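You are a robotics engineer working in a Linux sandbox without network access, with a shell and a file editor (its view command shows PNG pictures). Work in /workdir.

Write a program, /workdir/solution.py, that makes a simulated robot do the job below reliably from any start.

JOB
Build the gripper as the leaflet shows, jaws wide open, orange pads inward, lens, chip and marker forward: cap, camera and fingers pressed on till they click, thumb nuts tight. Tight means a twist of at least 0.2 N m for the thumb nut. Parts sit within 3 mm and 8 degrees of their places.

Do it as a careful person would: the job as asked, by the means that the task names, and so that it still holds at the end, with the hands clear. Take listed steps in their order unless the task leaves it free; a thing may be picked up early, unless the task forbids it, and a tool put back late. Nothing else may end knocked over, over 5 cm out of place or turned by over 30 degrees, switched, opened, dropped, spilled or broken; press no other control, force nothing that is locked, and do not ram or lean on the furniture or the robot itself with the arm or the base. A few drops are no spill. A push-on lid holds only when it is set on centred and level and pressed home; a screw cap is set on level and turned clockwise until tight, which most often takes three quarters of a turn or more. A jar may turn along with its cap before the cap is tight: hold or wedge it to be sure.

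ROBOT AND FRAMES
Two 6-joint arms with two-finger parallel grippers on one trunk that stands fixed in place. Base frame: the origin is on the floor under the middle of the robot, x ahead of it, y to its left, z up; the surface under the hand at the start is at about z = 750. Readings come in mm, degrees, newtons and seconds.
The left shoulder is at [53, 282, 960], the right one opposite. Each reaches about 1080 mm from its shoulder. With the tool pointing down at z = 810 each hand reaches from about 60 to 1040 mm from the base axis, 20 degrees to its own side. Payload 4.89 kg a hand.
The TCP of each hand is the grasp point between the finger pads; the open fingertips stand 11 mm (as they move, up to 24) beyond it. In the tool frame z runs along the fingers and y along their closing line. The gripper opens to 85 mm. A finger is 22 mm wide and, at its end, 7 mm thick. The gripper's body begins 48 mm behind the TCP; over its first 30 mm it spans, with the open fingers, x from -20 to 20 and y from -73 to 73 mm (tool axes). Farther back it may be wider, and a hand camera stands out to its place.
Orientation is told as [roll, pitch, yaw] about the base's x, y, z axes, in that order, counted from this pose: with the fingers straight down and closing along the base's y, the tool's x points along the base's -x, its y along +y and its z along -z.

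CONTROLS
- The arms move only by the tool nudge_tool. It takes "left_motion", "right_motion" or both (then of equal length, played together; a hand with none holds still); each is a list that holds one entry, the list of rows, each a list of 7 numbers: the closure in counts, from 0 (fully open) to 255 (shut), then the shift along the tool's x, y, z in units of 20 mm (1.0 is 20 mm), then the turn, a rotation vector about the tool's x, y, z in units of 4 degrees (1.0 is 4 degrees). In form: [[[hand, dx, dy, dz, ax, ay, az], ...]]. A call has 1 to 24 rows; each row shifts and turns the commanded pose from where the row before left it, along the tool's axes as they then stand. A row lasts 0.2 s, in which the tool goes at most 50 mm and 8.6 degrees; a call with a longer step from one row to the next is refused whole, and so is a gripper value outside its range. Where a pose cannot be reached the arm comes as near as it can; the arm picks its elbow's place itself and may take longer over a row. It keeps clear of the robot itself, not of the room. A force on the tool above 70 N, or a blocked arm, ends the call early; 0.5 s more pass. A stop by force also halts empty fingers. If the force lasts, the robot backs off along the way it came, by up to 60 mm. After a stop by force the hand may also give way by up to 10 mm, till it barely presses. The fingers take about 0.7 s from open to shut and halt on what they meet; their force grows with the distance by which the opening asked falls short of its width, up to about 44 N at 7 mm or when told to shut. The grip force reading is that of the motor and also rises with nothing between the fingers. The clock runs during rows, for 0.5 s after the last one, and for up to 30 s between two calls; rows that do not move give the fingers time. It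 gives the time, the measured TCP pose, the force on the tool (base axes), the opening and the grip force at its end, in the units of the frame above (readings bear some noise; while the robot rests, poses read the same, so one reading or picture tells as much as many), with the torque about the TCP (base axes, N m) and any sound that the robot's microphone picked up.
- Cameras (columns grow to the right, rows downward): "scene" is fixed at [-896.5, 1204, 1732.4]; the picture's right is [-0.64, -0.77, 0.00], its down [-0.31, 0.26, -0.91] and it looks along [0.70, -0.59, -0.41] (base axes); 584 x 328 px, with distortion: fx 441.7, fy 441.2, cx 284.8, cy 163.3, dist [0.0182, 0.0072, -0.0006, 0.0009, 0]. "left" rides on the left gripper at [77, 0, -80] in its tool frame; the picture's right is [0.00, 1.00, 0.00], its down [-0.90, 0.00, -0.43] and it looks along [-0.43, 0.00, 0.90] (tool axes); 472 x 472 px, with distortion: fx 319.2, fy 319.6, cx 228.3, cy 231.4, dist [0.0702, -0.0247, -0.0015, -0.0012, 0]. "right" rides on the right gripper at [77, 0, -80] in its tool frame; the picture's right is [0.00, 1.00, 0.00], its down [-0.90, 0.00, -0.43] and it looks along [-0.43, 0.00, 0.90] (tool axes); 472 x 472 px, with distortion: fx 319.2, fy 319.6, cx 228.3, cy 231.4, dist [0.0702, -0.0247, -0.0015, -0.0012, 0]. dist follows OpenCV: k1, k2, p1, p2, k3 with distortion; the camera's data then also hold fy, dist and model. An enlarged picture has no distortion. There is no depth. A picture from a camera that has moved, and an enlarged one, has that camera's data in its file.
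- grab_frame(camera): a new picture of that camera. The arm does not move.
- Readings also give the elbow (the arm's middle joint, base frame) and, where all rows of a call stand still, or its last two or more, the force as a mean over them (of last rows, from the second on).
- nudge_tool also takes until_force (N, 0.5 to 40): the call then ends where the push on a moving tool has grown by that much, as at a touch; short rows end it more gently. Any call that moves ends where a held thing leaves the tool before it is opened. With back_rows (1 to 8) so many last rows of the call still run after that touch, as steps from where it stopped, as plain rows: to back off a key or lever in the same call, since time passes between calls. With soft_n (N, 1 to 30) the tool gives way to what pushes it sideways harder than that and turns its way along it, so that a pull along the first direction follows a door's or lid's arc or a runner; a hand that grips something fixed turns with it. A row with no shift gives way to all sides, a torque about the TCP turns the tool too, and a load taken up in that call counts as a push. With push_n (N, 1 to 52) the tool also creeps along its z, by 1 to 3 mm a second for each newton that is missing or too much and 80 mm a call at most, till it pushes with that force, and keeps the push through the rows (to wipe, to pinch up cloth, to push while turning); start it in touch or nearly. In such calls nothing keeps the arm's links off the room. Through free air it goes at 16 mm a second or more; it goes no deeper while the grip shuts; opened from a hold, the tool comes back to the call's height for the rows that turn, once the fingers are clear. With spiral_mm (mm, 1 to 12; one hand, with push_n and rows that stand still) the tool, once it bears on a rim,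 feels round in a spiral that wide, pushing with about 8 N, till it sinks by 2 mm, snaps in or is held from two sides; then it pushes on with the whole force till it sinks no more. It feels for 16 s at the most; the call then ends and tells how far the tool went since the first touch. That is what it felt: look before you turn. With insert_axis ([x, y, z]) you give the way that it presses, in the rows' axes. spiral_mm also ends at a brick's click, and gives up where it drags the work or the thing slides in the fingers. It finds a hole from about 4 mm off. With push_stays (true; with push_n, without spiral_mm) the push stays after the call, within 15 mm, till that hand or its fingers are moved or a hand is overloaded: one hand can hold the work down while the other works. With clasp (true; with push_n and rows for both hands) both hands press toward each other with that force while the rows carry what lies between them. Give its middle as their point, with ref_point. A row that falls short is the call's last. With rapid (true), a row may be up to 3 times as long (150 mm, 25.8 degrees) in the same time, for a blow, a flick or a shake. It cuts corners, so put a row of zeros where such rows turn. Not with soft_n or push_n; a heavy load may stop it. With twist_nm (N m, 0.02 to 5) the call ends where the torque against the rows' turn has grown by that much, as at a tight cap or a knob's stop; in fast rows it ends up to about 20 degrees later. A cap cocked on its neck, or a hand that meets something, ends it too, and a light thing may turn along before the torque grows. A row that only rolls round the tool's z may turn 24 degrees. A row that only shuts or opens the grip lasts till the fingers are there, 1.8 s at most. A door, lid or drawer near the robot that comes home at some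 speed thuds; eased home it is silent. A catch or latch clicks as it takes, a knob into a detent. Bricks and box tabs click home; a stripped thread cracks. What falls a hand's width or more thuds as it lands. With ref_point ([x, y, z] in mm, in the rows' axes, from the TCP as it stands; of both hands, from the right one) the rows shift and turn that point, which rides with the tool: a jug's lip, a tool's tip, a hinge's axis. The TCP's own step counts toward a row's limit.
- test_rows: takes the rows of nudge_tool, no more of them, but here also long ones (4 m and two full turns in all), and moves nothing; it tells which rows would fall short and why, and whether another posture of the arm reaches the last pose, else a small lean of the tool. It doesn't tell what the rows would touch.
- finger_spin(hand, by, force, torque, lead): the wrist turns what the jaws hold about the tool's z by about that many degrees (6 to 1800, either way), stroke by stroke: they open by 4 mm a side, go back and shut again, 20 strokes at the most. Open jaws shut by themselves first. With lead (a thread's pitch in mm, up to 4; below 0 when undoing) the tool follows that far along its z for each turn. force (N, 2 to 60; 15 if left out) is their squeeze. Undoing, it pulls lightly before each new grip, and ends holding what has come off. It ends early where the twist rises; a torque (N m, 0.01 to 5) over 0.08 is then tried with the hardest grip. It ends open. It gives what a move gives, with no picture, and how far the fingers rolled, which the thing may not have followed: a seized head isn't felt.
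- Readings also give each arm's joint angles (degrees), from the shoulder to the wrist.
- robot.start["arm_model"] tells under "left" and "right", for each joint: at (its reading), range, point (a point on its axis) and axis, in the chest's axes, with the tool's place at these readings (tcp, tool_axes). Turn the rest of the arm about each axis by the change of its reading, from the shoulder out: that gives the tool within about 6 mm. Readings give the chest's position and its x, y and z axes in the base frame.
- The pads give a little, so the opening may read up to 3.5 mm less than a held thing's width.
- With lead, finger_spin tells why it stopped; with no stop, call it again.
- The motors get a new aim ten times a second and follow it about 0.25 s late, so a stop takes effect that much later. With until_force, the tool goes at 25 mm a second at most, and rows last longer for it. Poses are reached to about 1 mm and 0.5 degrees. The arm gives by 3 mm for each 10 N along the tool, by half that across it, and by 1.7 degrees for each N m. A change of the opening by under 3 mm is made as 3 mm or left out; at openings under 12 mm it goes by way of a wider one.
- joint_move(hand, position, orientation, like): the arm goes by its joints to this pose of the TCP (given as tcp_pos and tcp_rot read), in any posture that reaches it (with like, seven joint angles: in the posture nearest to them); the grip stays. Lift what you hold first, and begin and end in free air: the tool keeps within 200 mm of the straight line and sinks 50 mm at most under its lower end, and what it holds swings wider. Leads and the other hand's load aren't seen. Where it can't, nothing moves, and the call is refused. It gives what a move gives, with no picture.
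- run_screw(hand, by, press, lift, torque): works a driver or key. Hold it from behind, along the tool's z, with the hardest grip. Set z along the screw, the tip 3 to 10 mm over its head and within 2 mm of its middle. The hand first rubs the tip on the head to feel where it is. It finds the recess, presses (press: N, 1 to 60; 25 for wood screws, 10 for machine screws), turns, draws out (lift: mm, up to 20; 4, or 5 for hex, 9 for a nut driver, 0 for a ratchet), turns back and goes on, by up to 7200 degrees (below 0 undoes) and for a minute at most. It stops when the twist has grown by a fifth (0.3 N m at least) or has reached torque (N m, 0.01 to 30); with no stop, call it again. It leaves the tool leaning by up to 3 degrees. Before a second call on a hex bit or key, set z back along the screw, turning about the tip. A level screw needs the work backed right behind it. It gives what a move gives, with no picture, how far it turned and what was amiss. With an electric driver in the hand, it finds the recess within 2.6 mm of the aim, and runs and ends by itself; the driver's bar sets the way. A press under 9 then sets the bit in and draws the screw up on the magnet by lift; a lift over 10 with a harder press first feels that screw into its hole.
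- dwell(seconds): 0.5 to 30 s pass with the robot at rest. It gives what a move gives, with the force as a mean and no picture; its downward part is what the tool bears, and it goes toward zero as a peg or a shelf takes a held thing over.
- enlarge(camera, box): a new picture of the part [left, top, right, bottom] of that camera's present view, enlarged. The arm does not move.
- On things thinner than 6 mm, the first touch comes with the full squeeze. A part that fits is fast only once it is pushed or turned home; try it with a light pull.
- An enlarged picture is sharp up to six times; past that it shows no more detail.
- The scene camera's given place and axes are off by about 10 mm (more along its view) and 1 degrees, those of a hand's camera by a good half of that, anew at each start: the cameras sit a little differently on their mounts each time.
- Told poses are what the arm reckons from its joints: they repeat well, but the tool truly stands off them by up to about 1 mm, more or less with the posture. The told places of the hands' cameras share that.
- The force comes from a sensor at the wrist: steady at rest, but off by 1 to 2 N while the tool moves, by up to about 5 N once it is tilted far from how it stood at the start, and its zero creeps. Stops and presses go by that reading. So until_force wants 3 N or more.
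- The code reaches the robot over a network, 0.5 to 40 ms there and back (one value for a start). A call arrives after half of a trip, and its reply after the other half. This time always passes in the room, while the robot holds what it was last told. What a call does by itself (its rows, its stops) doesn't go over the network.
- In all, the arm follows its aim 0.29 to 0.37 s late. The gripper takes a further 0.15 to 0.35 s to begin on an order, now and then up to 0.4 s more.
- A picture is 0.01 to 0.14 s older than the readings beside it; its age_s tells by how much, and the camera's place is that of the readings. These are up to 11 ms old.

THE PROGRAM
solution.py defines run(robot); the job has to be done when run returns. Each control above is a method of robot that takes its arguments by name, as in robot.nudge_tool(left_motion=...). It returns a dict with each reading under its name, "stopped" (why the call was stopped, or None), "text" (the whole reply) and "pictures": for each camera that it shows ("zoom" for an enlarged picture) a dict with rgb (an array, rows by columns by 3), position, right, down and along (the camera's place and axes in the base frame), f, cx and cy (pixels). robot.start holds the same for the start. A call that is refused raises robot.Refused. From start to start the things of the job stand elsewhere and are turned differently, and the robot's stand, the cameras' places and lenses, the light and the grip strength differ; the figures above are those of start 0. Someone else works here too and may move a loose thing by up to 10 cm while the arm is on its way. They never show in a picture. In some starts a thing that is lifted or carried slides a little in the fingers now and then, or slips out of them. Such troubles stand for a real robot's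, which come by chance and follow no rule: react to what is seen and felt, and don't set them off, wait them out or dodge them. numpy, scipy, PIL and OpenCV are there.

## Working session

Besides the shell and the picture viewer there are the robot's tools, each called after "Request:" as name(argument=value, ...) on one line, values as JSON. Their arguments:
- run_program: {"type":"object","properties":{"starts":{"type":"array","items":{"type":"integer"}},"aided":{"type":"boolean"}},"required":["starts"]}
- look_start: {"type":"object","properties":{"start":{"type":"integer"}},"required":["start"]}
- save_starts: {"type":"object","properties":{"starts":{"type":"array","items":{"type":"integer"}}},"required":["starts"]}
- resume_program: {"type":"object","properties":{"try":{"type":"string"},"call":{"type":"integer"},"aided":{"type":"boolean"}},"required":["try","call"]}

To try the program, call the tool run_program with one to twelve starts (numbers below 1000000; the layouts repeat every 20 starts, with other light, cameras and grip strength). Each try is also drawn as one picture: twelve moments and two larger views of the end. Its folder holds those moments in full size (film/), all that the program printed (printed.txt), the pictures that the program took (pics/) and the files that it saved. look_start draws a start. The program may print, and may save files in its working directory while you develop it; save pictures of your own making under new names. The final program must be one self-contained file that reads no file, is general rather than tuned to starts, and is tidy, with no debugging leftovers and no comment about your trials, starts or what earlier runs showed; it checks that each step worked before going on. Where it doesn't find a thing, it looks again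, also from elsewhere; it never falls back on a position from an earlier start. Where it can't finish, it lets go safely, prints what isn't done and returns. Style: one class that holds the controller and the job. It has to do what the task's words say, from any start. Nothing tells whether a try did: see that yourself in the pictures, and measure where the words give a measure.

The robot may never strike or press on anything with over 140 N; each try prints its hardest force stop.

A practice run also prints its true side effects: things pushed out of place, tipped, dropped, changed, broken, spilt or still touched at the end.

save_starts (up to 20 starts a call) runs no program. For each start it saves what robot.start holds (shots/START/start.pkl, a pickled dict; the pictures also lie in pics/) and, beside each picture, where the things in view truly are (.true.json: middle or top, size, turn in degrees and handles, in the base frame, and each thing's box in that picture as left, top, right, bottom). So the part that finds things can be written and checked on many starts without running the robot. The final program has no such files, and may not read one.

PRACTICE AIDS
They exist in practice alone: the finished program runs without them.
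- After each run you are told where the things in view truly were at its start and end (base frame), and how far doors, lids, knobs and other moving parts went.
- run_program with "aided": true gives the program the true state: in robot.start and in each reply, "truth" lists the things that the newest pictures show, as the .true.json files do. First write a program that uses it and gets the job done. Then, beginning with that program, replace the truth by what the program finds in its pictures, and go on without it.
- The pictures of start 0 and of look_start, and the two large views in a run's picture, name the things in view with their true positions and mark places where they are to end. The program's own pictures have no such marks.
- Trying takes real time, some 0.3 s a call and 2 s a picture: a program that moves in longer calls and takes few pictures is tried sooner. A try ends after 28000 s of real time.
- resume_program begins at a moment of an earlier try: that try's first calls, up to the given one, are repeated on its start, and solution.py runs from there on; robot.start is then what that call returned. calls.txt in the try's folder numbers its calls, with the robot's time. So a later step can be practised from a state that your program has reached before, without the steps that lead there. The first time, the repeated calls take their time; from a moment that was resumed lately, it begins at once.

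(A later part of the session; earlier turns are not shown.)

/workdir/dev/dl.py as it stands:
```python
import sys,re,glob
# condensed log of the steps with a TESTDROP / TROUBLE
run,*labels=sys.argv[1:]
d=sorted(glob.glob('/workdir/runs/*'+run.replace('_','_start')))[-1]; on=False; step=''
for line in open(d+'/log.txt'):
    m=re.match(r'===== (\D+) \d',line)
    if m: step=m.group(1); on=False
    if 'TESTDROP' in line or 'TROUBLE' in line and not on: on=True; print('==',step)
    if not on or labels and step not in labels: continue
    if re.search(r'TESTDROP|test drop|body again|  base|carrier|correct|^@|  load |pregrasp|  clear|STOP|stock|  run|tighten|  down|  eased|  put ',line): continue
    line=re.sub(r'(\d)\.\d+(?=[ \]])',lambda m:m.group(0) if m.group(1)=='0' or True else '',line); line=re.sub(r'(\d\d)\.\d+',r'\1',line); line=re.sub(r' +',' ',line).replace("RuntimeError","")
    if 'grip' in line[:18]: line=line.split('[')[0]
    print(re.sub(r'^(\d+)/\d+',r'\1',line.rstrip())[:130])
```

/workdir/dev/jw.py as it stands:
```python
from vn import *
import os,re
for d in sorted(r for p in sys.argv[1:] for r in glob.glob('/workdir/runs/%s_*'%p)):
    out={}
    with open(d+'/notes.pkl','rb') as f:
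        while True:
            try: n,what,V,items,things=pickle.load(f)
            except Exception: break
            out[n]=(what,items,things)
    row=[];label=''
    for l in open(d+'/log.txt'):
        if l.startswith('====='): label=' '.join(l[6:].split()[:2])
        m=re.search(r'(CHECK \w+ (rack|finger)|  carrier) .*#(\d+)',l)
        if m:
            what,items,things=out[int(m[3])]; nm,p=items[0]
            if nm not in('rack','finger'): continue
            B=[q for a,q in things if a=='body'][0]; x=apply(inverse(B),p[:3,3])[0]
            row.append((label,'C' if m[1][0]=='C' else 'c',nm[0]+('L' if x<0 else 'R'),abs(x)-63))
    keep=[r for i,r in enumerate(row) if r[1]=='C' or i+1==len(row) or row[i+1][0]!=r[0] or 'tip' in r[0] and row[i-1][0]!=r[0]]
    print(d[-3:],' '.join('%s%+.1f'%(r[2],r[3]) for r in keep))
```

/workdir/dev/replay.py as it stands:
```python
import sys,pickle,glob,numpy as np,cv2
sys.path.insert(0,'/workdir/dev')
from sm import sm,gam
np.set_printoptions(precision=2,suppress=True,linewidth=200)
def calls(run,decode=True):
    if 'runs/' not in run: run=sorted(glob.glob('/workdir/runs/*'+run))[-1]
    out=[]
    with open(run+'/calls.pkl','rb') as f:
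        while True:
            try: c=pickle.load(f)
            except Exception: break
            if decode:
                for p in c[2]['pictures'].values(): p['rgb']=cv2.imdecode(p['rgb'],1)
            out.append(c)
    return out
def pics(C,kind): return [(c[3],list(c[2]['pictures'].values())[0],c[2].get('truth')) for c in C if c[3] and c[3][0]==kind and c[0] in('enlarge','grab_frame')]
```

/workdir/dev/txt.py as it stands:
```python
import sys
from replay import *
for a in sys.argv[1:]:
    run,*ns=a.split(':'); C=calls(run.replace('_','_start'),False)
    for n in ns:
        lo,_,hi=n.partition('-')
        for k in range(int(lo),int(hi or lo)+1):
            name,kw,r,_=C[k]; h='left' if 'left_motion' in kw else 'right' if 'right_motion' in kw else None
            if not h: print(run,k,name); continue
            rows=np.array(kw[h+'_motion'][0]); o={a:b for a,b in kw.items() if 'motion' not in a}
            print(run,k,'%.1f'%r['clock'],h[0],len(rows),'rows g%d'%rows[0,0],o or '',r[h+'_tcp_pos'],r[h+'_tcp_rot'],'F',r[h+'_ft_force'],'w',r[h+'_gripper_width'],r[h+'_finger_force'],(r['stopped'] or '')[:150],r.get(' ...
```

```bash
cd /workdir && python3 dev/jw.py 023; grep -h "  draw" runs/023_*/log.txt | cut -c1-160; grep -n "rear nut" runs/023_start328/log.txt | head -5; python3 dev/dl.py 023_328 'rear nut' | head -40 | cut -c1-220
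```

```text
303 rL+0.2 rR+0.4 fL+0.3 fR+0.6 fL+0.2 fL-0.0 fR+0.6 fL+0.3 fR-1.1
307 rL+0.1 rR+0.5 fL+0.7 fR+0.1 fL+0.3 fL+0.5 fR+0.5 fL+1.0 fR-0.4
315 rL-0.2 rR+0.2 fL-0.5 fR+0.5 fL-0.5 fL+0.1 fR+0.5 fL+0.0 fR+0.5
317 rL+0.2 rR+0.3 fL+0.4 fR+0.1 fL+0.2 fL-0.1 fR+0.1 fL+1.3 fR-0.3
320 rL-0.1 rR-0.0 fL-0.2 fR+0.9 fL-0.1 fL-0.1 fR+0.6 fL-0.2 fR+1.1
322 rL+0.1 rR+0.1 fL-0.4 fR-0.5 fL-0.5 fL+0.1 fR-0.3 fL+0.1 fR-0.1
328 rL-0.3 rR-0.2
331 rL-0.5 rR+0.0 fL-0.8 fR+0.2 fL-0.8 fL-0.6 fR+0.2 fL-0.7 fR-1.3
750/1242   draw 0.06 0.06 None [-1.90 0.80 5.40] 
779/1298   draw 0.22 -0.54 None [-2.20 -1.50 9.60] 
946/1571   draw -0.61 -0.61 None [-0.90 0.80 1.50] 
975/1632   draw -0.49 -0.58 None [-1.90 0.20 8.80] 
731/1197   draw 0.67 0.03 None [1.40 2.10 -1.30] 
848/1417   draw -1.14 -1.14 None [-0.90 0.10 4.50] 
720/1176   draw -0.21 -0.13 None [-0.90 -0.20 1.80] 
749/1218   draw -0.02 -0.02 None [-0.60 0.60 1.80] 
741/1202   draw -0.32 -0.37 None [0.20 0.10 5.30] 
791/1278   draw -0.11 -0.11 None [-0.20 1.10 1.20] 
1051/1821   draw 0.48 -0.58 None [-0.30 -0.70 -0.50] 
1121/1926   draw 0.23 -0.54 None [-0.40 0.00 -0.50] 
819/1368   draw 0.08 -0.30 None [3.10 -0.20 8.70] 
869/1461   draw 1.10 0.18 None [-5.90 0.20 8.80] 
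188:===== rear nut 460 770.6 cpu 130
== rear nut
475 TROUBLE ('the left hand was stopped on its way: stopped in row 6 (left hand): the held thing left the tool; the commanded pose
518 on body 0.08 [ 548 -116 831] #83
525 inspect nut 0.18 0.01 [386 83 758] 165 floor -1.92 #84
531 inspect nut 0.15 0.01 [744 47 760] 86 floor -2.48 #85
538 inspect nut 0.14 0.02 [ 732 -360 759 ] 5.15 floor 1.22 #86
545 inspect nut 0.13 0.01 [342 -35 757] 5.36 floor -1.08 #87
552 inspect nut 0.12 0.02 [ 871 -652 763] 90 floor 0.22 #88
558 inspect nut 0.12 0.02 [ 497 -535 756] 87 floor -7.32 #89
558 TROUBLE ('no nut is in sight')
600 on body 0.07 [ 545 -117 841] #91
606 inspect nut 0.17 0.01 [ 551 -453 770] 80 floor -1.08 #92
612 inspect nut 0.15 0.13 [ 628 -450 771] 87 floor 0.29 #93
618 inspect nut 0.13 0.00 [ 593 -203 758] 174 floor 0.26 #94
624 inspect nut 0.12 0.03 [ 481 -538 753 ] 19 floor -5.80 #95
630 inspect nut 0.12 0.00 [ 687 -483 768] 95 floor -3.27 #96
636 inspect nut 0.12 0.03 [ 452 -421 758] 44 floor -2.71 #97
636 TROUBLE ('no nut is in sight')
678 on body 0.07 [ 545 -118 841] #99
684 inspect nut 0.13 0.02 [ 329 -192 765] 123 floor 0.66 #100
691 inspect nut 0.13 0.01 [334 32 761 ] 24 floor 1.19 #101
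697 inspect nut 0.12 0.00 [485 248 768] 87 floor -3.08 #102
704 inspect nut 0.11 0.01 [ 482 -331 772] 79 floor 0.52 #103
710 inspect nut 0.11 0.01 [ 495 -181 753] 169 floor -6.38 #104
716 inspect nut 0.11 0.01 [ 482 -280 765] 89 floor -5.80 #105
716 TROUBLE ('no nut is in sight')
758 on body 0.07 [ 548 -116 831] #107
764 inspect nut 0.16 0.02 [ 385 -183 763] 106 floor -1.58 #108
770 inspect nut 0.14 0.02 [ 349 -212 764] 107 floor -0.56 #109
777 inspect nut 0.11 0.02 [665 57 759] 57 floor -3.17 #110
784 inspect nut 0.11 0.01 [ 473 -427 768] 99 floor 3.06 #111
791 inspect nut 0.10 0.01 [503 -32 758] 173 floor -0.72 #112
798 inspect nut 0.10 0.01 [ 459 -489 755] 5.92 floor -2.42 #113
798 TROUBLE ('no nut is in sight')
840 on body 0.02 [ 550 -110 825 ] #115
847 inspect nut 0.11 0.02 [388 58 767] 116 floor 2.52 #116
853 inspect nut 0.10 0.01 [348 35 766] 109 floor 1.11 #117
860 inspect nut 0.10 0.01 [ 515 -196 757] 171 floor -1.39 #118
866 inspect nut 0.09 0.06 [ 629 -451 764] 82 floor -6.54 #119
872 inspect nut 0.18 0.00 [ 547 -458. 764] 96 floor -7.64 #120
```

```bash
cd /workdir && cat src/d_robot.py
```

```text
# ------------------------------------------------------------------ the robot

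HANDS = 'left', 'right'
DOWN = np.diag([-1.0, 1.0, -1.0])


def fingertips(width):
    """How far the fingertips stand beyond the TCP at an opening."""
    return np.sqrt(57.5 ** 2 - (width / 2 - 5.7) ** 2) - 33


def upright(position, yaw):
    """A tool pose with the fingers straight down; at yaw 0 the camera is on the robot's side."""
    return pose(position) @ turned('z', yaw) @ pose(turn=DOWN)


def tilt_of(tool):
    return angle(tool[:3, 2], -UP)


def drawn_back(tool, distance):
    return tool @ pose(-distance * UP)


def levelled(tool, most):
    """A tool pose, turned about its x by no more than so much, so that the fingers' closing line lies more level."""
    slope = np.degrees(np.arctan2(tool[2, 1], -tool[2, 2]))
    return tool @ pose(18 * UP) @ turned('x', np.clip(slope, -most, most)) @ pose(-18 * UP)


def jaws(tool, width):
    """The robot's two fingers, as things."""
    return [Record(form=jaw_shape(), place=tool @ half @ pose((0, width / 2, fingertips(width)))) for half in HALVES]


@lru_cache(None)
def hand_points(width):
    """Points over the hand at an opening, in the tool frame, and the room that each should be left."""
    jaw, palm = jaw_shape(), palm_shape()
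    skin = np.vstack([jaw.edges.point[::2], jaw.faces.point[::2]])
    skin = skin[(skin[:, 2] > -15) | (np.arange(len(skin)) % 4 == 0)]
    points = np.vstack([apply(finger.place, np.vstack([skin, jaw.corners])) for finger in jaws(np.eye(4), width)]
                       + [palm.edges.point[::2], palm.faces.point[::2]])
    return points, np.clip(-0.06 * points[:, 2], 0, 15)


def rooms(points, things):
    """The room between each of the points and the things. The table and the mats may come 2 mm nearer."""
    least = points[:, 2] - TABLE + 2
    for thing in things:
        offsets = points - middle_of(thing)
        near = np.einsum('ij,ij->i', offsets, offsets) < (thing.form.radius + 25) ** 2
        if near.any():
            room = distance(thing.form, apply(inverse(thing.place), points[near])) + 2 * (thing.name == 'mat')
            least[near] = np.minimum(least[near], room)
    return least


def room_for(tool, width, things):
    points, margins = hand_points(round(width))
    return (rooms(apply(tool, points), things) - margins).min()


@lru_cache(None)
def jaw_corners(width):
    return np.vstack([apply(finger.place, finger.form.corners) for finger in jaws(np.eye(4), width)])


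def roughly_free(tools, width, things):
    """Those of the tool poses in which the fingers' corners meet nothing."""
    if not tools:
        return []
    room = rooms(np.vstack([apply(tool, jaw_corners(round(width))) for tool in tools]), things)
    return [tool for tool, least in zip(tools, room.reshape(len(tools), -1).min(1)) if least > 1]


@lru_cache(None)
def grasps(name):
    """Ways to hold a kind of part, the best first, each with the tool's pose in the part's frame.

    A nut that is held from its top is in the middle of the pads, so that it turns true with the tool.
    """
    out, offsets = [], [*product((8, 6, 4, 2, 0), (0, 3, -3)), *product((4, 2, 0), (6, -6, 9, -9))]
    for rank, (point, line, width) in enumerate(HOLDS[name]):
        pointing = np.cross(line, (0, 1, 0)) if line[2] else -UP
        frame = pose(point, np.c_[np.cross(line, pointing), line, pointing])
        for lean, half in product(np.arange(-180, 180, 7.5), HALVES):
            way = frame @ turned('y', lean) @ half
            for depth, aside in offsets:
                cost = 0.5 * rank + 0.04 * (8 - depth) ** 2 + (depth == 0) + 0.2 * abs(aside) + 0.1 * max(0, abs(aside) - 3) ** 2
                if name != 'nut' or lean or not aside:
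                    out.append(Record(tool=way @ pose((aside, 0, depth - fingertips(width))), width=width, cost=cost))
    return sorted(out, key=lambda grasp: grasp.cost)


def steep(name, places, lean):
    """For each grasp of a kind of part and each place of the part, whether the tool leans by less than so much."""
    return np.array([grasp.tool[:3, 2] for grasp in grasps(name)]) @ np.array(places)[:, 2, :3].T < -np.cos(np.radians(lean))


def fits_hand(name, grasp):
    """Whether nothing of a part but the faces that are gripped is in the hand's way."""
    return distance(kind(name).form, apply(grasp.tool, hand_points(np.ceil(grasp.width) + 2)[0])).min() > 0.6


class Assembler:
    def __init__(self, robot):
        self.robot, self.reply = robot, robot.start
        self.arms = {hand: self.arm_from(robot.start, hand) for hand in HANDS}
        self.fixtures, self.loose, self.built, self.done, self.troubled = [], [], {}, set(), set()
        self.leads, self.strays, self.refuted, self.shunned = [], [], [], []
        self.scans, self.calibrated, self.oriented, self.clicked = 0, False, False, False

    # -------------------------------------------------------------- moving

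    @staticmethod
    def arm_from(start, hand):
        """An arm's measures, and what is known of its camera and of the pose that it has been told to hold."""
        model, lens = start['arm_model'][hand], start['pictures'][hand]
        points = np.array(model['point']) @ np.array(start['chest axes']) + start['chest position']
        across = np.array(model['axis'][1])
        flat = points - np.outer(points @ across, across)
        aim = picture(lens).tool
        return Record(base=np.r_[points[0, :2], points[1, 2]], offset=(points[6] - points[0]) @ across,
                      span=np.linalg.norm(flat[3] - flat[1]) + np.linalg.norm(flat[4] - flat[3]),
                      aim=aim, bias=start[hand + '_tcp_pos'] - aim[:3, 3], doubt=np.diag([0.3] * 3 + [0.003] * 3) ** 2,
                      lens=lens, mount=MOUNT, told=MOUNT, shift=np.zeros(3), white=None, grip=0, load=None)

    def wrist(self, hand, position, pointing):
        """The way that the tool's x has in the middle of the last joint's range, and the reach to spare, far or near."""
        arm = self.arms[hand]
        centre = position - 242 * pointing - arm.base
        bearing = np.arctan2(centre[1], centre[0]) - np.arcsin(np.clip(arm.offset / np.hypot(*centre[:2]), -1, 1))
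        across = np.array([-np.sin(bearing), np.cos(bearing), 0])
        axis = unit(np.cross(pointing, across))
        stretch = np.linalg.norm(centre - arm.offset * across - 100 * axis)
        return -axis, min(arm.span - stretch, stretch - 165)

    def posture(self, hand, tool):
        """The last joint's angle at a tool pose, and the reach to spare."""
        middle, spare = self.wrist(hand, tool[:3, 3], tool[:3, 2])
        return np.degrees(np.arctan2(-middle @ tool[:3, 1], middle @ tool[:3, 0])), spare

    def reaches(self, hand, tool, least=12):
        roll, spare = self.posture(hand, tool)
        return abs(roll) < 168 and spare > least

    def between(self, hand, start, end, share):
        """A pose on the straight way between two, with the last joint kept within its range."""
        position = start[:3, 3] + share * (end[:3, 3] - start[:3, 3])
        pointing = unit(start[:3, 2] + share * (end[:3, 2] - start[:3, 2]))
        if gap(start, end)[1] < 8:
            return nudged(start, share * change(start, end))
        roll = (1 - share) * self.posture(hand, start)[0] + share * self.posture(hand, end)[0]
        middle = self.wrist(hand, position, pointing)[0]
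        return pose(position, np.c_[middle, np.cross(pointing, middle), pointing]) @ turned('z', roll)

    def way(self, hand, goals, pace):
        """The poses, row by row, that lead through the goals at a pace in mm a row."""
        poses = [self.arms[hand].aim]
        for goal in goals:
            start = poses[-1]
            probes = [self.between(hand, start, goal, share) for share in np.linspace(0, 1, 9)]
            length, turn = 8 * np.max([gap(a, b) for a, b in zip(probes, probes[1:])], axis=0)
            count = int(np.ceil(max(length / pace, turn / 8, 1e-3)))
            poses += [self.between(hand, start, goal, k / count) for k in range(1, count + 1)]
        return poses[1:]

    def move(self, hand, *goals, pace=45, rest=1, **options):
        """Goes through the goals in straight lines; False if the move was stopped."""
        poses = self.way(hand, goals, pace)
        poses += poses[-1:] * rest
        return all(self.play(hand, poses[k:k + 24], **options) for k in range(0, len(poses), 24))

    def play(self, hand, poses, **options):
        """One call of rows. Rows move the commanded pose, so that pose is tracked from them and the readings."""
        arm = self.arms[hand]
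        steps = [inverse(a) @ b for a, b in zip([arm.aim] + poses, poses)]
        rows = [[arm.grip, *(step[:3, 3] / 20).tolist(), *(np.degrees(rotvec(step)) / 4).tolist()] for step in steps]
        self.reply = self.robot.nudge_tool(**{hand + '_motion': [rows]}, **options)
        self.clicked |= 'snap' in str(self.reply.get('heard'))
        carry = np.eye(6)
        carry[:3, 3:] = np.cross(np.eye(3), poses[-1][:3, 3] - arm.aim[:3, 3]).T
        arm.aim, arm.doubt = poses[-1], carry @ arm.doubt @ carry.T + np.diag([0.03] * 3 + [1e-4] * 3) ** 2
        off, turn = gap(arm.aim, self.tool(hand))
        arrived = not self.reply['stopped'] and off < 4 and turn < 2
        self.track(hand, anew=not arrived or 'push_n' in options)
        return arrived

    def tool(self, hand):
        turn = Rotation.from_euler('xyz', self.reply[hand + '_tcp_rot'], degrees=True).as_matrix()
        return pose(self.reply[hand + '_tcp_pos'] - self.arms[hand].bias, turn @ DOWN)

    def track(self, hand, anew):
        arm, noise = self.arms[hand], np.diag([0.45] * 3 + [0.003] * 3) ** 2
        if anew:
            arm.aim, arm.doubt = self.tool(hand), 4 * noise
        else:
            gain = arm.doubt @ np.linalg.inv(arm.doubt + noise)
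            arm.aim, arm.doubt = nudged(arm.aim, gain @ change(arm.aim, self.tool(hand))), arm.doubt - gain @ arm.doubt

    def width(self, hand):
        return self.reply[hand + '_gripper_width']

    def roll(self, hand, degrees, pace=23.9, **options):
        """Turns the tool about its own z, at a pace in degrees a row; False if it was stopped."""
        count = int(np.ceil(abs(degrees) / pace))
        start = self.arms[hand].aim
        self.play(hand, [start @ turned('z', degrees * (k + 1) / count) for k in range(count)], **options)
        return not self.reply['stopped']

    def wait(self, hand, rows=3, **options):
        """Rows that stand still."""
        self.play(hand, [self.arms[hand].aim] * rows, **options)

    def set_jaws(self, hand, width):
        grip = int(np.clip(round(3 * (85.1 - width)), 0, 255))
        if grip != self.arms[hand].grip:
            self.arms[hand].grip = grip
            self.wait(hand, 1)

    def things(self, but=None):
        """All that stands in the room, but one thing."""
        return [thing for thing in self.fixtures + self.loose + list(self.built.values()) if thing is not but]

    def hiders(self, but=None):
        """All that may hide a thing from a camera."""
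        return [thing for thing in self.things(but) if thing.name != 'mat']

    def named(self, name):
        return [thing for thing in self.fixtures + self.loose if thing.name == name]

    def free(self, hand, tool, room, spare=12):
        """Whether the hand, with what it holds, can be at a pose with so much room around it and reach to spare."""
        things, load = self.things(), self.arms[hand].load
        if not self.reaches(hand, tool, spare) or room_for(tool, self.width(hand), things) < room:
            return False
        return not load or rooms(apply(tool @ load.place, load.form.edges.point[::2]), things).min() > room

    def travel(self, hand, goal):
        """Takes the hand to a pose in free air, over and round what is in the way."""
        start = self.arms[hand].aim
        detours = sorted(product((0, 25, 60, 110, 180, 260), (0, 70, 150, -70, -150)), key=lambda detour: np.abs(detour).sum())
        for (room, spare), (rise, back) in product(((10, 12), (2, 12), (2, -60)), detours):
            top = max(start[2, 3], goal[2, 3]) + rise
            over = [pose((-back, 0, top - end[2, 3])) @ end for end in (start, goal)]
            goals = [end for end, was in zip(over, (start, goal)) if gap(end, was)[0] > 1] + [goal]
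            way = [tool for tool in self.way(hand, goals, 20) if min(gap(tool, start)[0], gap(tool, goal)[0]) > 15]
            if all(self.free(hand, tool, room, spare) for tool in way):
                if not self.move(hand, *goals):
                    raise RuntimeError('the %s hand was stopped on its way: %s' % (hand, self.reply['stopped']))
                return
        raise RuntimeError('there is no free way for the %s hand' % hand)

    def park(self, hand):
        side = 1 if hand == 'left' else -1
        goal = upright((500, 520 * side, 1130), 90 * side)
        if gap(self.arms[hand].aim, goal)[0] > 5:
            self.travel(hand, goal)
        self.set_jaws(hand, 85)

    def hand_for(self, thing):
        """The hand on a thing's side of the body, with the other one moved out of its way."""
        hand = 'left' if middle_of(thing)[1] > self.built['body'].place[1, 3] / 2 else 'right'
        self.take_turn(hand)
        return hand

    def take_turn(self, hand):
        """Makes room for one hand."""
        self.park(HANDS[1 - HANDS.index(hand)])

    # -------------------------------------------------------------- looking

    def look(self, hand, point=None, radius=None):
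        """A picture from where the hand is: all of it, or enlarged round a point."""
        arm = self.arms[hand]
        if point is None:
            data = self.robot.grab_frame(camera=hand)['pictures'][hand]
        else:
            whole = arm.lens
            local = apply(inverse(self.tool(hand) @ arm.mount), point)
            size = whole['rgb'].shape[0]
            half = np.clip(whole['f'] * radius * np.linalg.norm(local) / local[2] ** 2, size / 12, size / 2)
            middle = np.clip([whole['cx'], whole['cy']] + whole['f'] * local[:2] / local[2], half, size - half)
            data = self.robot.enlarge(camera=hand, box=np.r_[middle - half, middle + half].tolist())['pictures']['zoom']
        view = picture(data, arm.mount, arm.shift, arm.white, arm.told)
        view.hand, view.reading, view.hiders = hand, self.reply[hand + '_tcp_pos'], jaws(view.tool, self.width(hand))
        arm.bias += 0.2 * (self.tool(hand)[:3, 3] - view.tool[:3, 3])
        return view
```

```bash
cd /workdir && sed -n 188,204p runs/023_start328/log.txt | cut -c1-250; cd dev; python3 txt.py 023_328:468-477 | cut -c1-420
```

```text
===== rear nut 460 770.6 cpu 130
@460
467/781 inspect nut 0.46 0.63 [704.63 318.25 762.06] 45.05 floor -0.66 #80
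467/781 plan left True cost 0.16 1.45 0.00 tilt 45.05 0.22 w 26.60 37.60 
469/785 pregrasp 0.69 [-0.02 0.42 -0.06 0.01 0.05 0.13] #81
473/791   grip 26.00 26.60 29.30 [-0.60 0.10 0.00] [ 0.92 0.09 -0.26 -0.05 0.  -0.21] 
   STOP nudge_tool stopped in row 6 (left hand): the held thing left the tool; the commanded pose is now the measured one
475/795 TROUBLE RuntimeError('the left hand was stopped on its way: stopped in row 6 (left hand): the held thing left the tool; the commanded pose is now the measured one')  
476/797   clear left DROPPED nut [684.95 251.01 873.02] 
511/836 body again [0.57] [ 0.11 1.19 -0.07 0.  -0.01 -0.07] 
511/836 stock cam61 fin63 fin62 tip60 car51 til47 tip38 | [(385, 81, 0.35)] 
@511
518/862   base 0.61 [ 0.35 -0.74 -0.09 -0.03 0.06 -0.01] #82
518/862 on body 0.08 [ 548.34 -116.86  831.96] #83
525/891 inspect nut 0.18 0.01 [386.63  83.5  758.58] 165.94 floor -1.92 #84
531/901 inspect nut 0.15 0.01 [744.73  47.75 760.92] 86.31 floor -2.48 #85
538/918 inspect nut 0.14 0.02 [ 732.48 -360.74  759.4 ] 5.15 floor 1.22 #86
023_328 468 785.0 l 12 rows g0  [705.9, 363.9, 807.8] [0.0, 45.1, 89.7] F [-0.3, 0.1, 0.6] w 84.8 0.0   left joints allow a turn about the tool's z of=[230.0, -110.0]
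023_328 469 enlarge
023_328 470 786.5 l 1 rows g142  [706.1, 364.1, 807.8] [0.0, 45.1, 89.7] F [-0.6, 0.0, 0.3] w 37.5 0.1   left joints allow a turn about the tool's z of=[230.0, -110.0]
023_328 471 787.4 l 1 rows g142  [706.6, 350.7, 793.8] [0.0, 45.1, 89.7] F [-0.3, 0.0, 0.3] w 37.5 0.2   left joints allow a turn about the tool's z of=[230.0, -110.0]
023_328 472 789.2 l 6 rows g142 {'until_force': 6} [706.7, 332.9, 776.1] [0.0, 45.1, 89.7] F [-0.6, 0.2, 0.3] w 37.5 0.0   left joints allow a turn about the tool's z of=[230.0, -110.0]
023_328 473 791.2 l 1 rows g200  [706.7, 333.0, 776.2] [0.0, 45.1, 89.7] F [-0.6, 0.1, 0.0] w 26.0 29.3   left joints allow a turn about the tool's z of=[230.0, -110.0]
023_328 474 793.6 l 9 rows g200 {'until_force': 14} [706.6, 332.5, 814.6] [0.0, 45.1, 89.7] F [-0.3, -0.1, -0.5] w 26.0 29.2   left joints allow a turn about the tool's z of=[230.0, -110.0]
023_328 475 795.4 l 21 rows g200  [686.1, 250.9, 873.0] [-17.9, 33.1, 59.4] F [-0.2, 0.2, 0.1] w 18.5 0.1 stopped in row 6 (left hand): the held thing left the tool; the commanded pose is now the measured one  left joints allow a turn about the tool's z of=[220.0, -120.0] stopped in row 6 (left hand)=the held thing left the tool; the commanded pose is now the measured one
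023_328 476 797.0 l 5 rows g200  [686.1, 250.7, 873.0] [-17.9, 33.2, 59.6] F [-0.2, 0.1, 0.1] w 18.5 0.0  thud, thud left joints allow a turn about the tool's z of=[220.0, -120.0]
023_328 477 798.7 l 5 rows g200  [686.8, 281.3, 912.8] [-17.9, 33.1, 59.6] F [-0.4, -0.4, -0.1] w 18.5 0.0   left joints allow a turn about the tool's z of=[220.0, -120.0]
```

```bash
cd /workdir && sed -n 244,526p src/e_job.py
```

```text
        places += [lifted(self.seat(todo), height) for height in np.arange(0, todo.entry + 2, 4)]
        best = self.identified(views, todo.name, places, hiders)
        self.note('on body', best.merit, middle_of(best), views=views, items=[best])
        return [best] if best.merit > 0.28 else []

    def locate(self, todo, part=None):
        """A loose part for a step, seen from near, and the hand on its side: the one that is given, else the likeliest."""
        name = todo.name
        mislaid = name in self.troubled and sum(other.merit > 0.45 for other in self.named(name)) < self.wanted()[name]
        for part in [part] if part else (self.on_body(todo) if mislaid else []) + self.candidates(name):
            hand = self.hand_for(part)
            self.set_jaws(hand, 85)
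            sure = part.merit > 0.45 and not self.failures(part)
            self.refuted.append(part)
            self.loose = [other for other in self.loose if other is not part]
            found = self.inspect(hand, part)
            if found:
                self.refuted.pop()
                self.take_for(found)
                return found, hand
            if sure:
                raise RuntimeError('a %s is no longer where it was' % name)
        raise RuntimeError('no %s is in sight' % name)

    def take_for(self, part):
        """Enters a part that has been seen from near, in place of whatever else it had been taken for."""
        def other(thing):
            return overlap(part, thing) < 0.4 or thing.name != part.name and thing.merit > 0.45

        self.loose = [thing for thing in self.loose if other(thing)] + [part]
        self.fixtures = [thing for thing in self.fixtures if thing.name != 'stand' or other(thing)]
        self.strays = [stray for stray in self.strays if np.linalg.norm(stray.point - middle_of(part)) > 20]
        if len(self.named('rails')) < 2:
            self.enter_rails()

    # -------------------------------------------------------------- planning

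    def effort(self, hand, tool):
        """How awkward a pose is for the arm, counting the troubles that were met there."""
        troubles = sum(np.linalg.norm((tool - other)[:3, 3]) < 12 and np.sum(tool[:3, :3] * other[:3, :3]) > 2.93 for other in self.shunned)
        roll, spare = self.posture(hand, tool)
        return (tilt_of(tool) / 40) ** 2 + (roll / 150) ** 2 + (max(0, 60 - spare) / 15) ** 2 + 2 * troubles ** 2

    def easiest(self, hand, tools, width, things):
        """Of the poses for a grasp, the one that suits the arm and leaves the hand most room, or None."""
        best, points = None, hand_points(round(width))[0]
        for effort, tool in sorted(((self.effort(hand, tool), tool) for tool in tools), key=lambda pair: pair[0]):
            if best and effort >= best.cost:
                break
            if (self.reaches(hand, tool) and self.reaches(hand, drawn_back(tool, 45))
                    and height_over_floor(apply(tool, points), self.named('mat')) > 0.9 and room_for(tool, width, things) > 1):
                for opening in width + 11, width + 6:
                    room = min(room_for(drawn_back(tool, back), opening, things) for back in (0, 20, 45))
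                    cost = effort + (opening < width + 11) + 0.8 * max(0, 4 - room) ** 2
                    if room > 1 and (not best or cost < best.cost):
                        best = Record(tool=tool, opening=opening, cost=cost)
        return best

    @staticmethod
    def lying(part):
        """A part's place as it is to be gripped: level if it nearly is, and a round part with its y level."""
        place, middle = part.place, middle_of(part)
        for way in np.vstack([place[:3, :3].T, -place[:3, :3].T]):
            if angle(way, UP) < 3:
                place = pose(middle) @ aligning(way, UP) @ pose(-middle) @ place
        if kind(part.name).round and 1 < angle(place[:3, 2], UP) < 179:
            level = unit(np.cross(UP, place[:3, 2]))
            place = pose(place[:3, 3], np.c_[np.cross(level, place[:3, 2]), level, place[:3, 2]])
        return place

    def picker(self, hand, part, slack):
        """For the grasps of a part: which of them may serve where it lies, and a function that tells how one does.

        The fingers may come more level than the part lies, by the slack, and turn it as they shut.
        """
        places = np.array([self.lying(part) @ same for same in kind(part.name).symmetries])
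        things, usable = self.things(part), steep(part.name, places, 62 + slack)

        @lru_cache(None)
        def pick(number):
            grasp = grasps(part.name)[number]
            tools = [levelled(place @ grasp.tool, slack) for place in places[usable[number]]]
            tools = roughly_free([tool for tool in tools if tool[2, 2] < -0.47 and abs(tool[2, 1]) < 0.75], grasp.width + 6, things)
            return tools and fits_hand(part.name, grasp) and self.easiest(hand, tools, grasp.width, things)

        return Record(usable=usable.any(1), pick=pick)

    def transfer(self, hand, part, picker, goals, lean, limit):
        """The best grasp, at a cost under the limit, that serves where a part lies and at one of the goals, within a lean."""
        things, best, usable = self.things(part), None, steep(part.name, goals, lean)
        for number in np.flatnonzero(usable.any(1) & picker.usable):
            grasp = grasps(part.name)[number]
            pick = grasp.cost < limit and picker.pick(number)
            if pick and grasp.cost + pick.cost < limit:
                tools = roughly_free([*np.array(goals)[usable[number]] @ grasp.tool], grasp.width + 6, things)
                put = self.easiest(hand, tools, grasp.width, things)
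                if put and grasp.cost + pick.cost + put.cost < limit:
                    limit = grasp.cost + pick.cost + put.cost
                    best = Record(grasp=grasp, pick=pick, put=put, cost=limit, final=lean < 10)
        return best

    def seat(self, todo):
        return self.built[todo.carrier].place @ todo.seat

    def free_spots(self, part, mat):
        """Up to three points on a mat that have room for a part."""
        others = np.vstack([apply(thing.place, thing.form.edges.point[::5]) for thing in self.hiders(part)]
                           + [stray.point for stray in self.strays if stray.merit > 0.3])
        reach = 95 - 0.6 * part.form.radius
        spots = apply(mat.place, [(x, y, 8) for x, y in product(np.linspace(-reach, reach, 7), repeat=2)])
        room = cKDTree(others[:, :2]).query(spots[:, :2])[0] - part.form.radius
        appeal = np.minimum(room, 60) - 0.05 * np.linalg.norm(spots - middle_of(part), axis=1) - 0.05 * np.abs(spots[:, 0] - 600)
        chosen = []
        for k in np.argsort(-appeal):
            if room[k] > 8 and all(np.linalg.norm(spots[k] - other) > 60 for other in chosen):
                chosen.append(spots[k])
        return chosen[:3]

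    def resting_places(self, hand, part, up, mat):
        """Poses over free spots of a mat in which a part has one of its ways up.

        A part on its side is laid with its top toward the arm, as far as the arm has room to take it from there.
        A squat one may be let go a little higher.
        """
        lying, height = aligning(up, UP) @ pose(-part.form.middle), 7 if kind(part.name).round and up[2] else 2
        places = []
        for spot in self.free_spots(part, mat):
            toward = np.degrees(np.arctan2(*(self.arms[hand].base - spot)[1::-1]) - np.arctan2(*lying[1::-1, 2]))
            yaws = [yaw for yaw in toward + np.array([0, 30, -30, 60, -60, 90, -90])
                    if self.wrist(hand, spot, unit(-UP - 1.5 * (turned('z', yaw) @ lying)[:3, 2]))[1] > 60][:3]
            yaws = range(0, 360, 45) if up[2] or part.place[2, 2] < -0.5 else yaws
            places += [lifted(rested(part.form, pose(spot) @ turned('z', yaw) @ lying, [mat]), height) for yaw in yaws]
        return places

    def plan(self, hand, part, todo, moves):
        """The next move for a part, if any grasp is free: to its seat or, to be gripped anew, to a mat, upright or as it lies.

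        The more such moves it has behind it, the less another is liked; the fourth goes to the other mat.
        A cover is set down aslant rather than on its edge, so that it falls flat.
        """
        seat = lifted(self.seat(todo), todo.early)
        seats, best, limit = [seat @ same for same in kind(part.name).symmetries], None, np.inf
        side = unit(max(SIDES, key=lambda way: self.lying(part)[2, :3] @ way) + 0.65 * UP * (part.name == 'cover'))
        mats = sorted(self.named('mat'), key=lambda mat: np.linalg.norm(middle_of(mat) - middle_of(part)), reverse=moves == 3)
        options = (0, None, None), (4, UP, mats[0]), (11, side, mats[0]), (14, UP, mats[1]), (16, -UP, mats[0]), (18, side, mats[1])
        for slack in 0, 12, 24:
            picker = self.picker(hand, part, slack)
            for detour, up, mat in options:
                extra = detour * (1 + 2 * moves) + 0.5 * slack
                goals = extra < limit and (self.resting_places(hand, part, up, mat) if mat else seats)
                plan = goals and self.transfer(hand, part, picker, goals, 62 if mat else 5, limit - extra)
                if plan:
                    best, limit = plan, plan.cost + extra
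        return best

    def ways_out(self, part):
        """The level shifts that a part is free to make on firm ground and that open it to most grasps from above."""
        things, skin = self.things(part), apply(part.place, part.form.edges.point[::3])
        sole = np.c_[skin[:, :2], np.full(len(skin), skin[:, 2].min() - 3)]
        places = [self.lying(part) @ same for same in kind(part.name).symmetries]
        pairs = np.argwhere(steep(part.name, places, 12))
        holds = [(places[k], grasps(part.name)[number]) for number, k in pairs[thinned(np.arange(len(pairs) // 2), 120)]]
        tight = min(0, rooms(skin + 2 * UP, things).min()) - 0.2

        def free(shift):
            return rooms(skin + shift + 2 * UP, things).min() > tight and np.mean(rooms(sole + shift, things) < 0) > 0.4

        def appeal(shift):
            room = [room_for(pose(shift) @ place @ grasp.tool, grasp.width + 6, things) for place, grasp in holds]
            return np.sum(np.clip(room, 0, 2)) + 1 - 0.01 * np.linalg.norm(shift)

        shifts = [np.r_[way, 0] for length in (8, 16, 28, 45, 70) for way in ring(length, 16)]
        rated = [(appeal(shift), shift) for shift in shifts if all(free(shift * k / 5) for k in range(1, 6))]
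        rated.sort(key=lambda pair: -pair[0])
        return [shift for score, shift in rated if score > 0.4 * rated[0][0]]

    def plan_shove(self, hand, part):
        """How the shut fingers take a part into the open: from behind it or, failing that, pressed on its top."""
        things, faces, middle, shifts = self.things(part), part.form.faces, middle_of(part), self.ways_out(part)
        skin = apply(part.place, faces.point)
        low = np.r_[middle[:2], skin[:, 2].min() + min(3, 0.4 * np.ptp(skin[:, 2]))]
        tops = skin[faces.normal @ part.place[2, :3] > 0.7]
        tops = tops[thinned(np.argsort(np.linalg.norm(tops - middle - 20 * UP, axis=1)), 12)]
        moves = [(low - unit(shift) * (np.max((middle - skin) @ unit(shift)) + 17), shift + 5 * unit(shift), 0) for shift in shifts]
        moves += [(top, shift, 3) for shift in shifts for top in tops]
        for (point, shift, press), yaw in product(moves, range(0, 360, 30)):
            way = [upright(point + shift * k / 4 + fingertips(0) * UP, yaw) for k in range(5)]
            if self.effort(hand, way[0]) < 2 and all(self.reaches(hand, tool) and room_for(tool, 0, things) > 2.5 for tool in way):
                return way[0], shift, press
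        self.refuted.append(part)
        raise RuntimeError('the %s cannot be reached' % part.name)

    # -------------------------------------------------------------- handling

    def shove(self, hand, part):
        """Moves a part that no grasp can reach into the open."""
        tool, shift, press = self.plan_shove(hand, part)
        self.shunned.append(tool)
        self.set_jaws(hand, 0)
        self.travel(hand, lifted(tool, 50))
        if self.move(hand, lifted(tool, 12), pace=5, until_force=4, rest=0):
            self.move(hand, lifted(tool, -press), pace=2, until_force=4)
        start = self.tool(hand)
        self.note('  touch', press, change(tool, start), self.reply[hand + '_ft_force'], 'shift', shift)
        self.move(hand, lifted(start, -press))
        self.move(hand, pose(shift - press * UP) @ start, pace=4, until_force=12)
        self.note('  drag', change(start, self.tool(hand)), self.reply['stopped'], self.reply[hand + '_ft_force'])
        part.place = pose((self.tool(hand) - start)[:3, 3] * (0.9, 0.9, 0)) @ part.place
        self.move(hand, lifted(self.arms[hand].aim, 50), pace=15)

    def grip(self, hand, part, plan):
        """Grips a part as planned, after a last look at it. A plate that lies flat is taken right at the floor."""
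        arm, grasp, mats = self.arms[hand], plan.grasp, self.named('mat')
        self.travel(hand, drawn_back(plan.pick.tool, 45))
        view = self.look(hand, middle_of(part), max(35, part.form.radius + 10))
        fit = appraised([view], part.name, part.place, (1.2, 0.6, 0.3, 0.2), self.hiders(part), trust=(1.2, 1.2, 0.4, 0.5, 0.5, 1.5))
        self.note('pregrasp', round(fit.merit, 2), change(part.place, fit.place, part.form.middle), views=[view], items=[fit])
        if fit.merit < 0.2:
            raise RuntimeError('the %s has been moved' % part.name)
        planned = pose(middle_of(fit) - middle_of(part)) @ plan.pick.tool
        spare = height_over_floor(apply(planned, hand_points(round(grasp.width))[0]), mats)
        tool = lifted(planned, -spare - 0.3) if part.name in PLATES and spare < 4 else planned
        self.set_jaws(hand, plan.pick.opening)
        self.move(hand, drawn_back(tool, 25), rest=0)
        if not self.move(hand, tool, pace=5, until_force=6) and gap(self.tool(hand), tool)[0] > 2.5:
            raise RuntimeError('the fingers met something on their way to the %s' % part.name)
        self.set_jaws(hand, grasp.width - 8)
        if self.reply[hand + '_finger_force'] < 12:
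            self.wait(hand, 5)
        self.note('  grip', self.width(hand), grasp.width, self.reply[hand + '_finger_force'], self.reply[hand + '_ft_force'], change(tool, self.tool(hand)))
        as_planned, perched = -4 < self.width(hand) - grasp.width < 2.5, self.perched(part)
        if not as_planned:
            self.set_jaws(hand, 0 if perched else plan.pick.opening)
        if as_planned or perched and self.width(hand) > 3:
            spots = self.free_spots(part, min(mats, key=lambda mat: np.linalg.norm(middle_of(mat) - arm.base))) if perched else []
            self.loose = [other for other in self.loose if other is not part]
            arm.load = Record(name=part.name, form=part.form, place=inverse(tool) @ planned @ inverse(grasp.tool), width=self.width(hand),
                              refuge=[pose(spots[0] + part.form.radius * UP - middle_of(part)) @ tool if spots else tool])
        if not as_planned:
            raise RuntimeError('the fingers missed the %s' % part.name)

    def holds(self, hand):
        load = self.arms[hand].load
        return load is not None and self.width(hand) > load.width - min(4, load.width / 2)

    def held(self, hand):
        """The part in the hand, as a thing."""
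        load = self.arms[hand].load
        return Record(name=load.name, form=load.form, place=self.tool(hand) @ load.place, merit=1)

    def carry(self, hand, *goals, **options):
        """A move with a part in the hand that has to arrive."""
        if not self.move(hand, *goals, **options) or not self.holds(hand):
            raise RuntimeError('the %s was stopped or lost on its way: %s' % (self.arms[hand].load.name, self.reply['stopped']))

    def lift(self, hand):
        self.carry(hand, lifted(self.arms[hand].aim, 38), pace=5, until_force=14)

    def see_load(self, hand, view):
        """Puts right where the part sits in the hand, from a picture. One that seems well off may have slid in the fingers."""
        load = self.arms[hand].load
        was = view.tool @ load.place

        def fitted(place, widths, trust):
            return appraised([view], load.name, place, widths + (1.2, 0.6, 0.3, 0.2), self.things(),
                             trust=trust, play=0.01, frame=view.tool, limit=600)

        fit = fitted(was, (2,), (2, 0.4, 0.6, 0.8, 4, 0.8))
        off, turn = gap(was, fit.place, load.form.middle)
        if fit.merit < 0.3 or off > 1.7 or turn > 3.5:
            self.note('  load?', round(fit.merit, 2), change(load.place, inverse(view.tool) @ fit.place, load.form.middle))
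            fit.merit -= 0.03
            fit = best_of([fit] + [fitted(lifted(was, -slide), (3, 2), (2, 0.4, 3, 0.8, 10, 0.8)) for slide in (2, 6)])
        if fit.merit < 0.35:
            starts = [pose(view.tool[:3, :3] @ (x, 0, z)) @ was for x in (-12, -6, 0, 6, 12) for z in (0, 6, 12)]
            fit.merit += 0.1
            fit = best_of([fit] + [fitted(place, (3, 2), (3, 0.4, 3, 0.8, 10, 0.8)) for place in starts])
        self.note('  load', round(fit.merit, 2), change(load.place, inverse(view.tool) @ fit.place, load.form.middle), views=[view], items=[fit])
        if fit.merit < 0.25:
            raise RuntimeError('the %s is not where it was gripped' % load.name)
        load.place = inverse(view.tool) @ fit.place

    def let_go(self, hand, opening):
```

```bash
cd /workdir && cat dev/build.py; cat src/a_geom.py
```

```text
import sys,glob
src=''.join(open(f).read() for f in sorted(glob.glob('/workdir/src/*.py')))
open('/workdir/dev/sol.py','w').write(src)
for h in sys.argv[1:]: src+='\n\n'+open('/workdir/dev/'+h+'.py').read()
open('/workdir/solution.py','w').write(src)
compile(src,'solution.py','exec')
"""Builds the rack-and-pinion gripper of the leaflet with two arms.

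Every part has a small solid model. The hand cameras find the parts by fitting the
models' edges and colours to their pictures, and the same models serve to choose
grasps, to keep the hands clear of the room and to check each finished step.
Lengths are in mm and angles in degrees; poses are 4 x 4 matrices.
"""
from collections import Counter
from functools import lru_cache
from itertools import combinations, product
from types import SimpleNamespace as Record

import cv2
import numpy as np
from scipy.optimize import least_squares
from scipy.spatial import ConvexHull, cKDTree
from scipy.spatial.transform import Rotation

UP = np.array([0.0, 0.0, 1.0])


# ------------------------------------------------------------------ poses

def pose(position=(0, 0, 0), turn=None):
    out = np.eye(4)
    out[:3, 3] = position
    if turn is not None:
        out[:3, :3] = turn
    return out


def unit(v):
    v = np.asarray(v, float)
    return v / (np.linalg.norm(v, axis=-1, keepdims=True) + 1e-12)


def dot(a, b):
    return np.sum(a * b, axis=-1)


def turned(axis, degrees):
    """The pose that turns about an axis: 'x', 'y', 'z' or a vector."""
    x, y, z = np.eye(3)['xyz'.index(axis)] if isinstance(axis, str) else unit(axis)
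    cross, angle = np.array([[0, -z, y], [z, 0, -x], [-y, x, 0]]), np.radians(degrees)
    return pose(turn=np.eye(3) + np.sin(angle) * cross + (1 - np.cos(angle)) * cross @ cross)


def aligning(start, end):
    """The least turn that takes one direction to another."""
    start, end = unit(start), unit(end)
    axis = np.cross(start, end)
    if np.linalg.norm(axis) < 1e-6:
        axis = np.cross(start, np.roll(start, 1) + [0.0, 0.0, 1e-9])
    return turned(axis, angle(start, end))


def angle(a, b):
    return np.degrees(np.arccos(np.clip(dot(unit(a), unit(b)), -1, 1)))


def inverse(t):
    return np.linalg.inv(t)


def apply(t, points):
    return np.asarray(points, float) @ t[:3, :3].T + t[:3, 3]


def rotvec(t):
    return Rotation.from_matrix(t[:3, :3]).as_rotvec()


def nudged(t, step, about=None):
    """A pose after a shift and a turn (radians) in the outer axes, about a point."""
    about = t[:3, 3] if about is None else about
    turn = turned(step[3:], np.degrees(np.linalg.norm(step[3:])))
    return pose(about + step[:3]) @ turn @ pose(-about) @ t


def change(start, end, point=(0, 0, 0)):
    """The step of nudged() from one pose to another, for a point that rides with them."""
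    return np.r_[apply(end, point) - apply(start, point), rotvec(end @ inverse(start))]


def gap(start, end, point=(0, 0, 0)):
    """How far two poses lie apart, in mm and in degrees."""
    step = change(start, end, point)
    return np.linalg.norm(step[:3]), np.degrees(np.linalg.norm(step[3:]))


def lifted(t, height):
    return pose(UP * height) @ t


# ------------------------------------------------------------------ shapes

def solid(corners, colour=None, bevel=0.0):
    """A convex piece of a shape."""
    corners = np.asarray(corners, float)
    hull = ConvexHull(corners)
    _, first, face = np.unique(np.round(hull.equations, 5) + 0.0, axis=0, return_index=True, return_inverse=True)
    normals = hull.equations[:, :3]
    edges = [(*corners[np.delete(hull.simplices[i], k)], normals[i], normals[j])
             for i, neighbours in enumerate(hull.neighbors) for k, j in enumerate(neighbours)
             if i < j and face.flat[i] != face.flat[j]]
    return Record(corners=corners, colour=colour, bevel=bevel, planes=hull.equations[first],
                  triangles=corners[hull.simplices], normals=normals, edges=edges)


def prism(outline, z0, z1, colour=None, bevel=0.0, at=np.eye(4)):
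    return solid(apply(at, [(x, y, z) for x, y in outline for z in (z0, z1)]), colour, bevel)


def box(x0, x1, y0, y1, z0, z1, colour=None, bevel=0.0, at=np.eye(4)):
    return prism([(x0, y0), (x1, y0), (x1, y1), (x0, y1)], z0, z1, colour, bevel, at)


def ring(radius, sides):
    angles = np.arange(sides) * 2 * np.pi / sides
    return radius * np.c_[np.cos(angles), np.sin(angles)]


def rod(radius, z0, z1, colour=None, bevel=0.0, at=np.eye(4)):
    return prism(ring(radius, 36 if radius > 5 else 20), z0, z1, colour, bevel, at)


def peg(radius, z0, z1, colour, at=np.eye(4)):
    """A rod with a tapered end."""
    levels = (radius, z0), (radius, z1 - 1.3), (radius - 1.1, z1)
    return solid(apply(at, [(*p, z) for r, z in levels for p in ring(r, 20)]), colour)


def shape(solids, holes=(), spacing=1.0):
    """A rigid thing, made of solids less holes, with points along its edges and on its faces."""
    pieces = list(solids) + list(holes)
    corners = np.vstack([piece.corners for piece in solids])
    middle = (corners.min(0) + corners.max(0)) / 2
    form = Record(pieces=pieces, count=len(solids), planes=np.vstack([piece.planes for piece in pieces]),
                  starts=np.cumsum([0] + [len(piece.planes) for piece in pieces[:-1]]), spacing=spacing,
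                  corners=corners, middle=middle, radius=np.linalg.norm(corners - middle, axis=1).max())
    form.edges = edge_points(form)
    form.faces = face_points(form)
    return form


def middle_of(thing):
    """The middle of a thing: a record with a shape (form) and its place."""
    return apply(thing.place, thing.form.middle)


def depths(form, points):
    return np.maximum.reduceat(points @ form.planes[:, :3].T + form.planes[:, 3], form.starts, axis=1)


def distance(form, points):
    """At least how far the points lie outside a shape's solids (negative: inside)."""
    return depths(form, points)[:, :form.count].min(1)


def owner(form, points):
    """The number of the last solid that holds each point, or -1."""
    inside = np.vstack([depths(form, some) < 0 for some in np.array_split(points, 1 + len(points) // 2000)])
    last = (inside[:, :form.count] * np.arange(1, form.count + 1)).max(1) - 1
    return np.where(inside[:, form.count:].any(1), -1, last)


def edge_points(form):
    """Points on the creases of a shape and on the seams between its colours."""
    rows = []
    for number, piece in enumerate(form.pieces):
        for a, b, n1, n2 in piece.edges:
            count = max(1, round(np.linalg.norm(b - a) / form.spacing))
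            rest = np.r_[unit(b - a), n1, n2, piece.bevel, number >= form.count]
            rows.append(np.c_[a + np.outer((np.arange(count) + 0.5) / count, b - a), np.tile(rest, (count, 1))])
    point, tangent, n1, n2, bevel, hole = np.split(np.vstack(rows), [3, 6, 9, 12, 13], axis=1)
    cosine = dot(n1, n2)[:, None]
    off1, off2 = unit(n1 - cosine * n2), unit(n2 - cosine * n1)
    around = np.array([owner(form, point + 0.04 * (i * off1 + j * off2)) for j in (-1, 1) for i in (-1, 1)]).T
    filled = around >= 0
    count = filled.sum(1)
    colours = np.unique([str(piece.colour) for piece in form.pieces], return_inverse=True)[1][around]
    seam = (count == 2) & (np.where(filled, colours, -1).max(1) != np.where(filled, colours, 99).min(1))
    on_first = filled[:, 0] & filled[:, 2] | filled[:, 1] & filled[:, 3]
    flat = np.where(on_first[:, None], n1, n2) * np.where(filled[:, :1], 1, -1)
    odd = np.where(count == 1, filled.argmax(1), filled.argmin(1))
    sense = np.where(count == 1, 1, -1)
    n1 = np.where(seam[:, None], flat, n1 * (sense * np.where(odd % 2 == 0, 1, -1))[:, None])
    n2 = np.where(seam[:, None], flat, n2 * (sense * np.where(odd < 2, 1, -1))[:, None])
    smooth = (cosine[:, 0] > 0.94) & ~seam
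    keep = np.flatnonzero(np.where(smooth, (count == 1) & (hole[:, 0] == 0), (count % 2 == 1) | seam))
    keep = keep[np.sort(np.unique(np.round(point[keep] / (0.3 * form.spacing)), axis=0, return_index=True)[1])]
    return Record(point=point[keep], tangent=tangent[keep], n1=n1[keep], n2=n2[keep], convex=count[keep] == 1,
                  smooth=smooth[keep], bevel=(bevel[:, 0] * ((count == 1) & ~smooth))[keep])


def face_points(form):
    """Points spread over the outside of a shape, with their normals and colours."""
    triangles = np.vstack([piece.triangles for piece in form.pieces[:form.count]])
    normals = np.vstack([piece.normals for piece in form.pieces[:form.count]])
    sides = triangles[:, 1:] - triangles[:, :1]
    areas = np.cumsum(np.linalg.norm(np.cross(sides[:, 0], sides[:, 1]), axis=1)) / 2
    index = np.arange(int(areas[-1] / (2 * form.spacing) ** 2))
    which = np.searchsorted(areas, (index + 0.5) * areas[-1] / len(index))
    shares = np.outer(index, [0.7548777, 0.5698403]) % 1
    shares = np.where(shares.sum(1, keepdims=True) > 1, 1 - shares, shares)
    point, normal = triangles[which, 0] + np.einsum('nk,nki->ni', shares, sides[which]), normals[which]
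    inner = owner(form, point - 0.02 * normal)
    keep = (inner >= 0) & (owner(form, point + 0.02 * normal) < 0)
    colour = np.array([str(piece.colour) for piece in form.pieces])[inner[keep]]
    return Record(point=point[keep], normal=normal[keep], colour=colour)


def hides(form, points, eye):
    """Which of the points a shape hides from the eye, all in its own frame."""
    height = points @ form.planes[:, :3].T + form.planes[:, 3]
    rate = form.planes[:, :3] @ eye + form.planes[:, 3] - height
    crossing = -height / np.where(np.abs(rate) < 1e-9, 1e-9, rate)
    enter = np.maximum.reduceat(np.where(rate <= -1e-9, crossing, 0), form.starts, axis=1).clip(0)
    leave = np.minimum.reduceat(np.where(rate > -1e-9, crossing, 1), form.starts, axis=1).clip(max=1)
    n = form.count
    hit = leave[:, :n] > enter[:, :n] + 1e-4
    for k in range(n, len(form.pieces)):
        hit &= (enter[:, k, None] > enter[:, :n] + 1e-3) | (leave[:, k, None] < leave[:, :n] - 1e-3)
    return hit.any(1)


def thinned(index, limit):
    return index if len(index) <= limit else index[np.linspace(0, len(index) - 1, limit).astype(int)]


def edges_from(form, eye, limit):
    """The edge points that the eye sees, the way across each, and how much it is rounded off."""
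    edges = form.edges
    ray = unit(eye - edges.point)
    face1, face2 = dot(ray, edges.n1), dot(ray, edges.n2)
    outline = edges.convex & (face1 * face2 <= 0)
    index = thinned(np.flatnonzero(outline | (~edges.smooth & (np.minimum(face1, face2) > 0))), limit)
    outward = unit(edges.n1[index] + edges.n2[index])
    seen = ~hides(form, edges.point[index] + 0.1 * outward, eye)
    index, outward = index[seen], outward[seen]
    across = unit(np.cross(edges.tangent[index], ray[index]))
    across *= np.where(dot(across, outward) < 0, -1, 1)[:, None]
    bevel = edges.bevel[index, None]
    axis = edges.point[index] - bevel * outward / dot(outward, edges.n1[index])[:, None]
    points = axis + bevel * np.where(outline[index, None], across, outward)
    return points, across, np.where(outline[index], 0.05, 0.1 + 0.4 * bevel[:, 0])


def faces_from(form, eye, limit):
    """The face points that the eye sees, and their colours."""
    faces = form.faces
    index = thinned(np.flatnonzero(dot(unit(eye - faces.point), faces.normal) > 0.3), limit)
    index = index[~hides(form, faces.point[index] + 0.1 * faces.normal[index], eye)]
    return faces.point[index], faces.colour[index]
```

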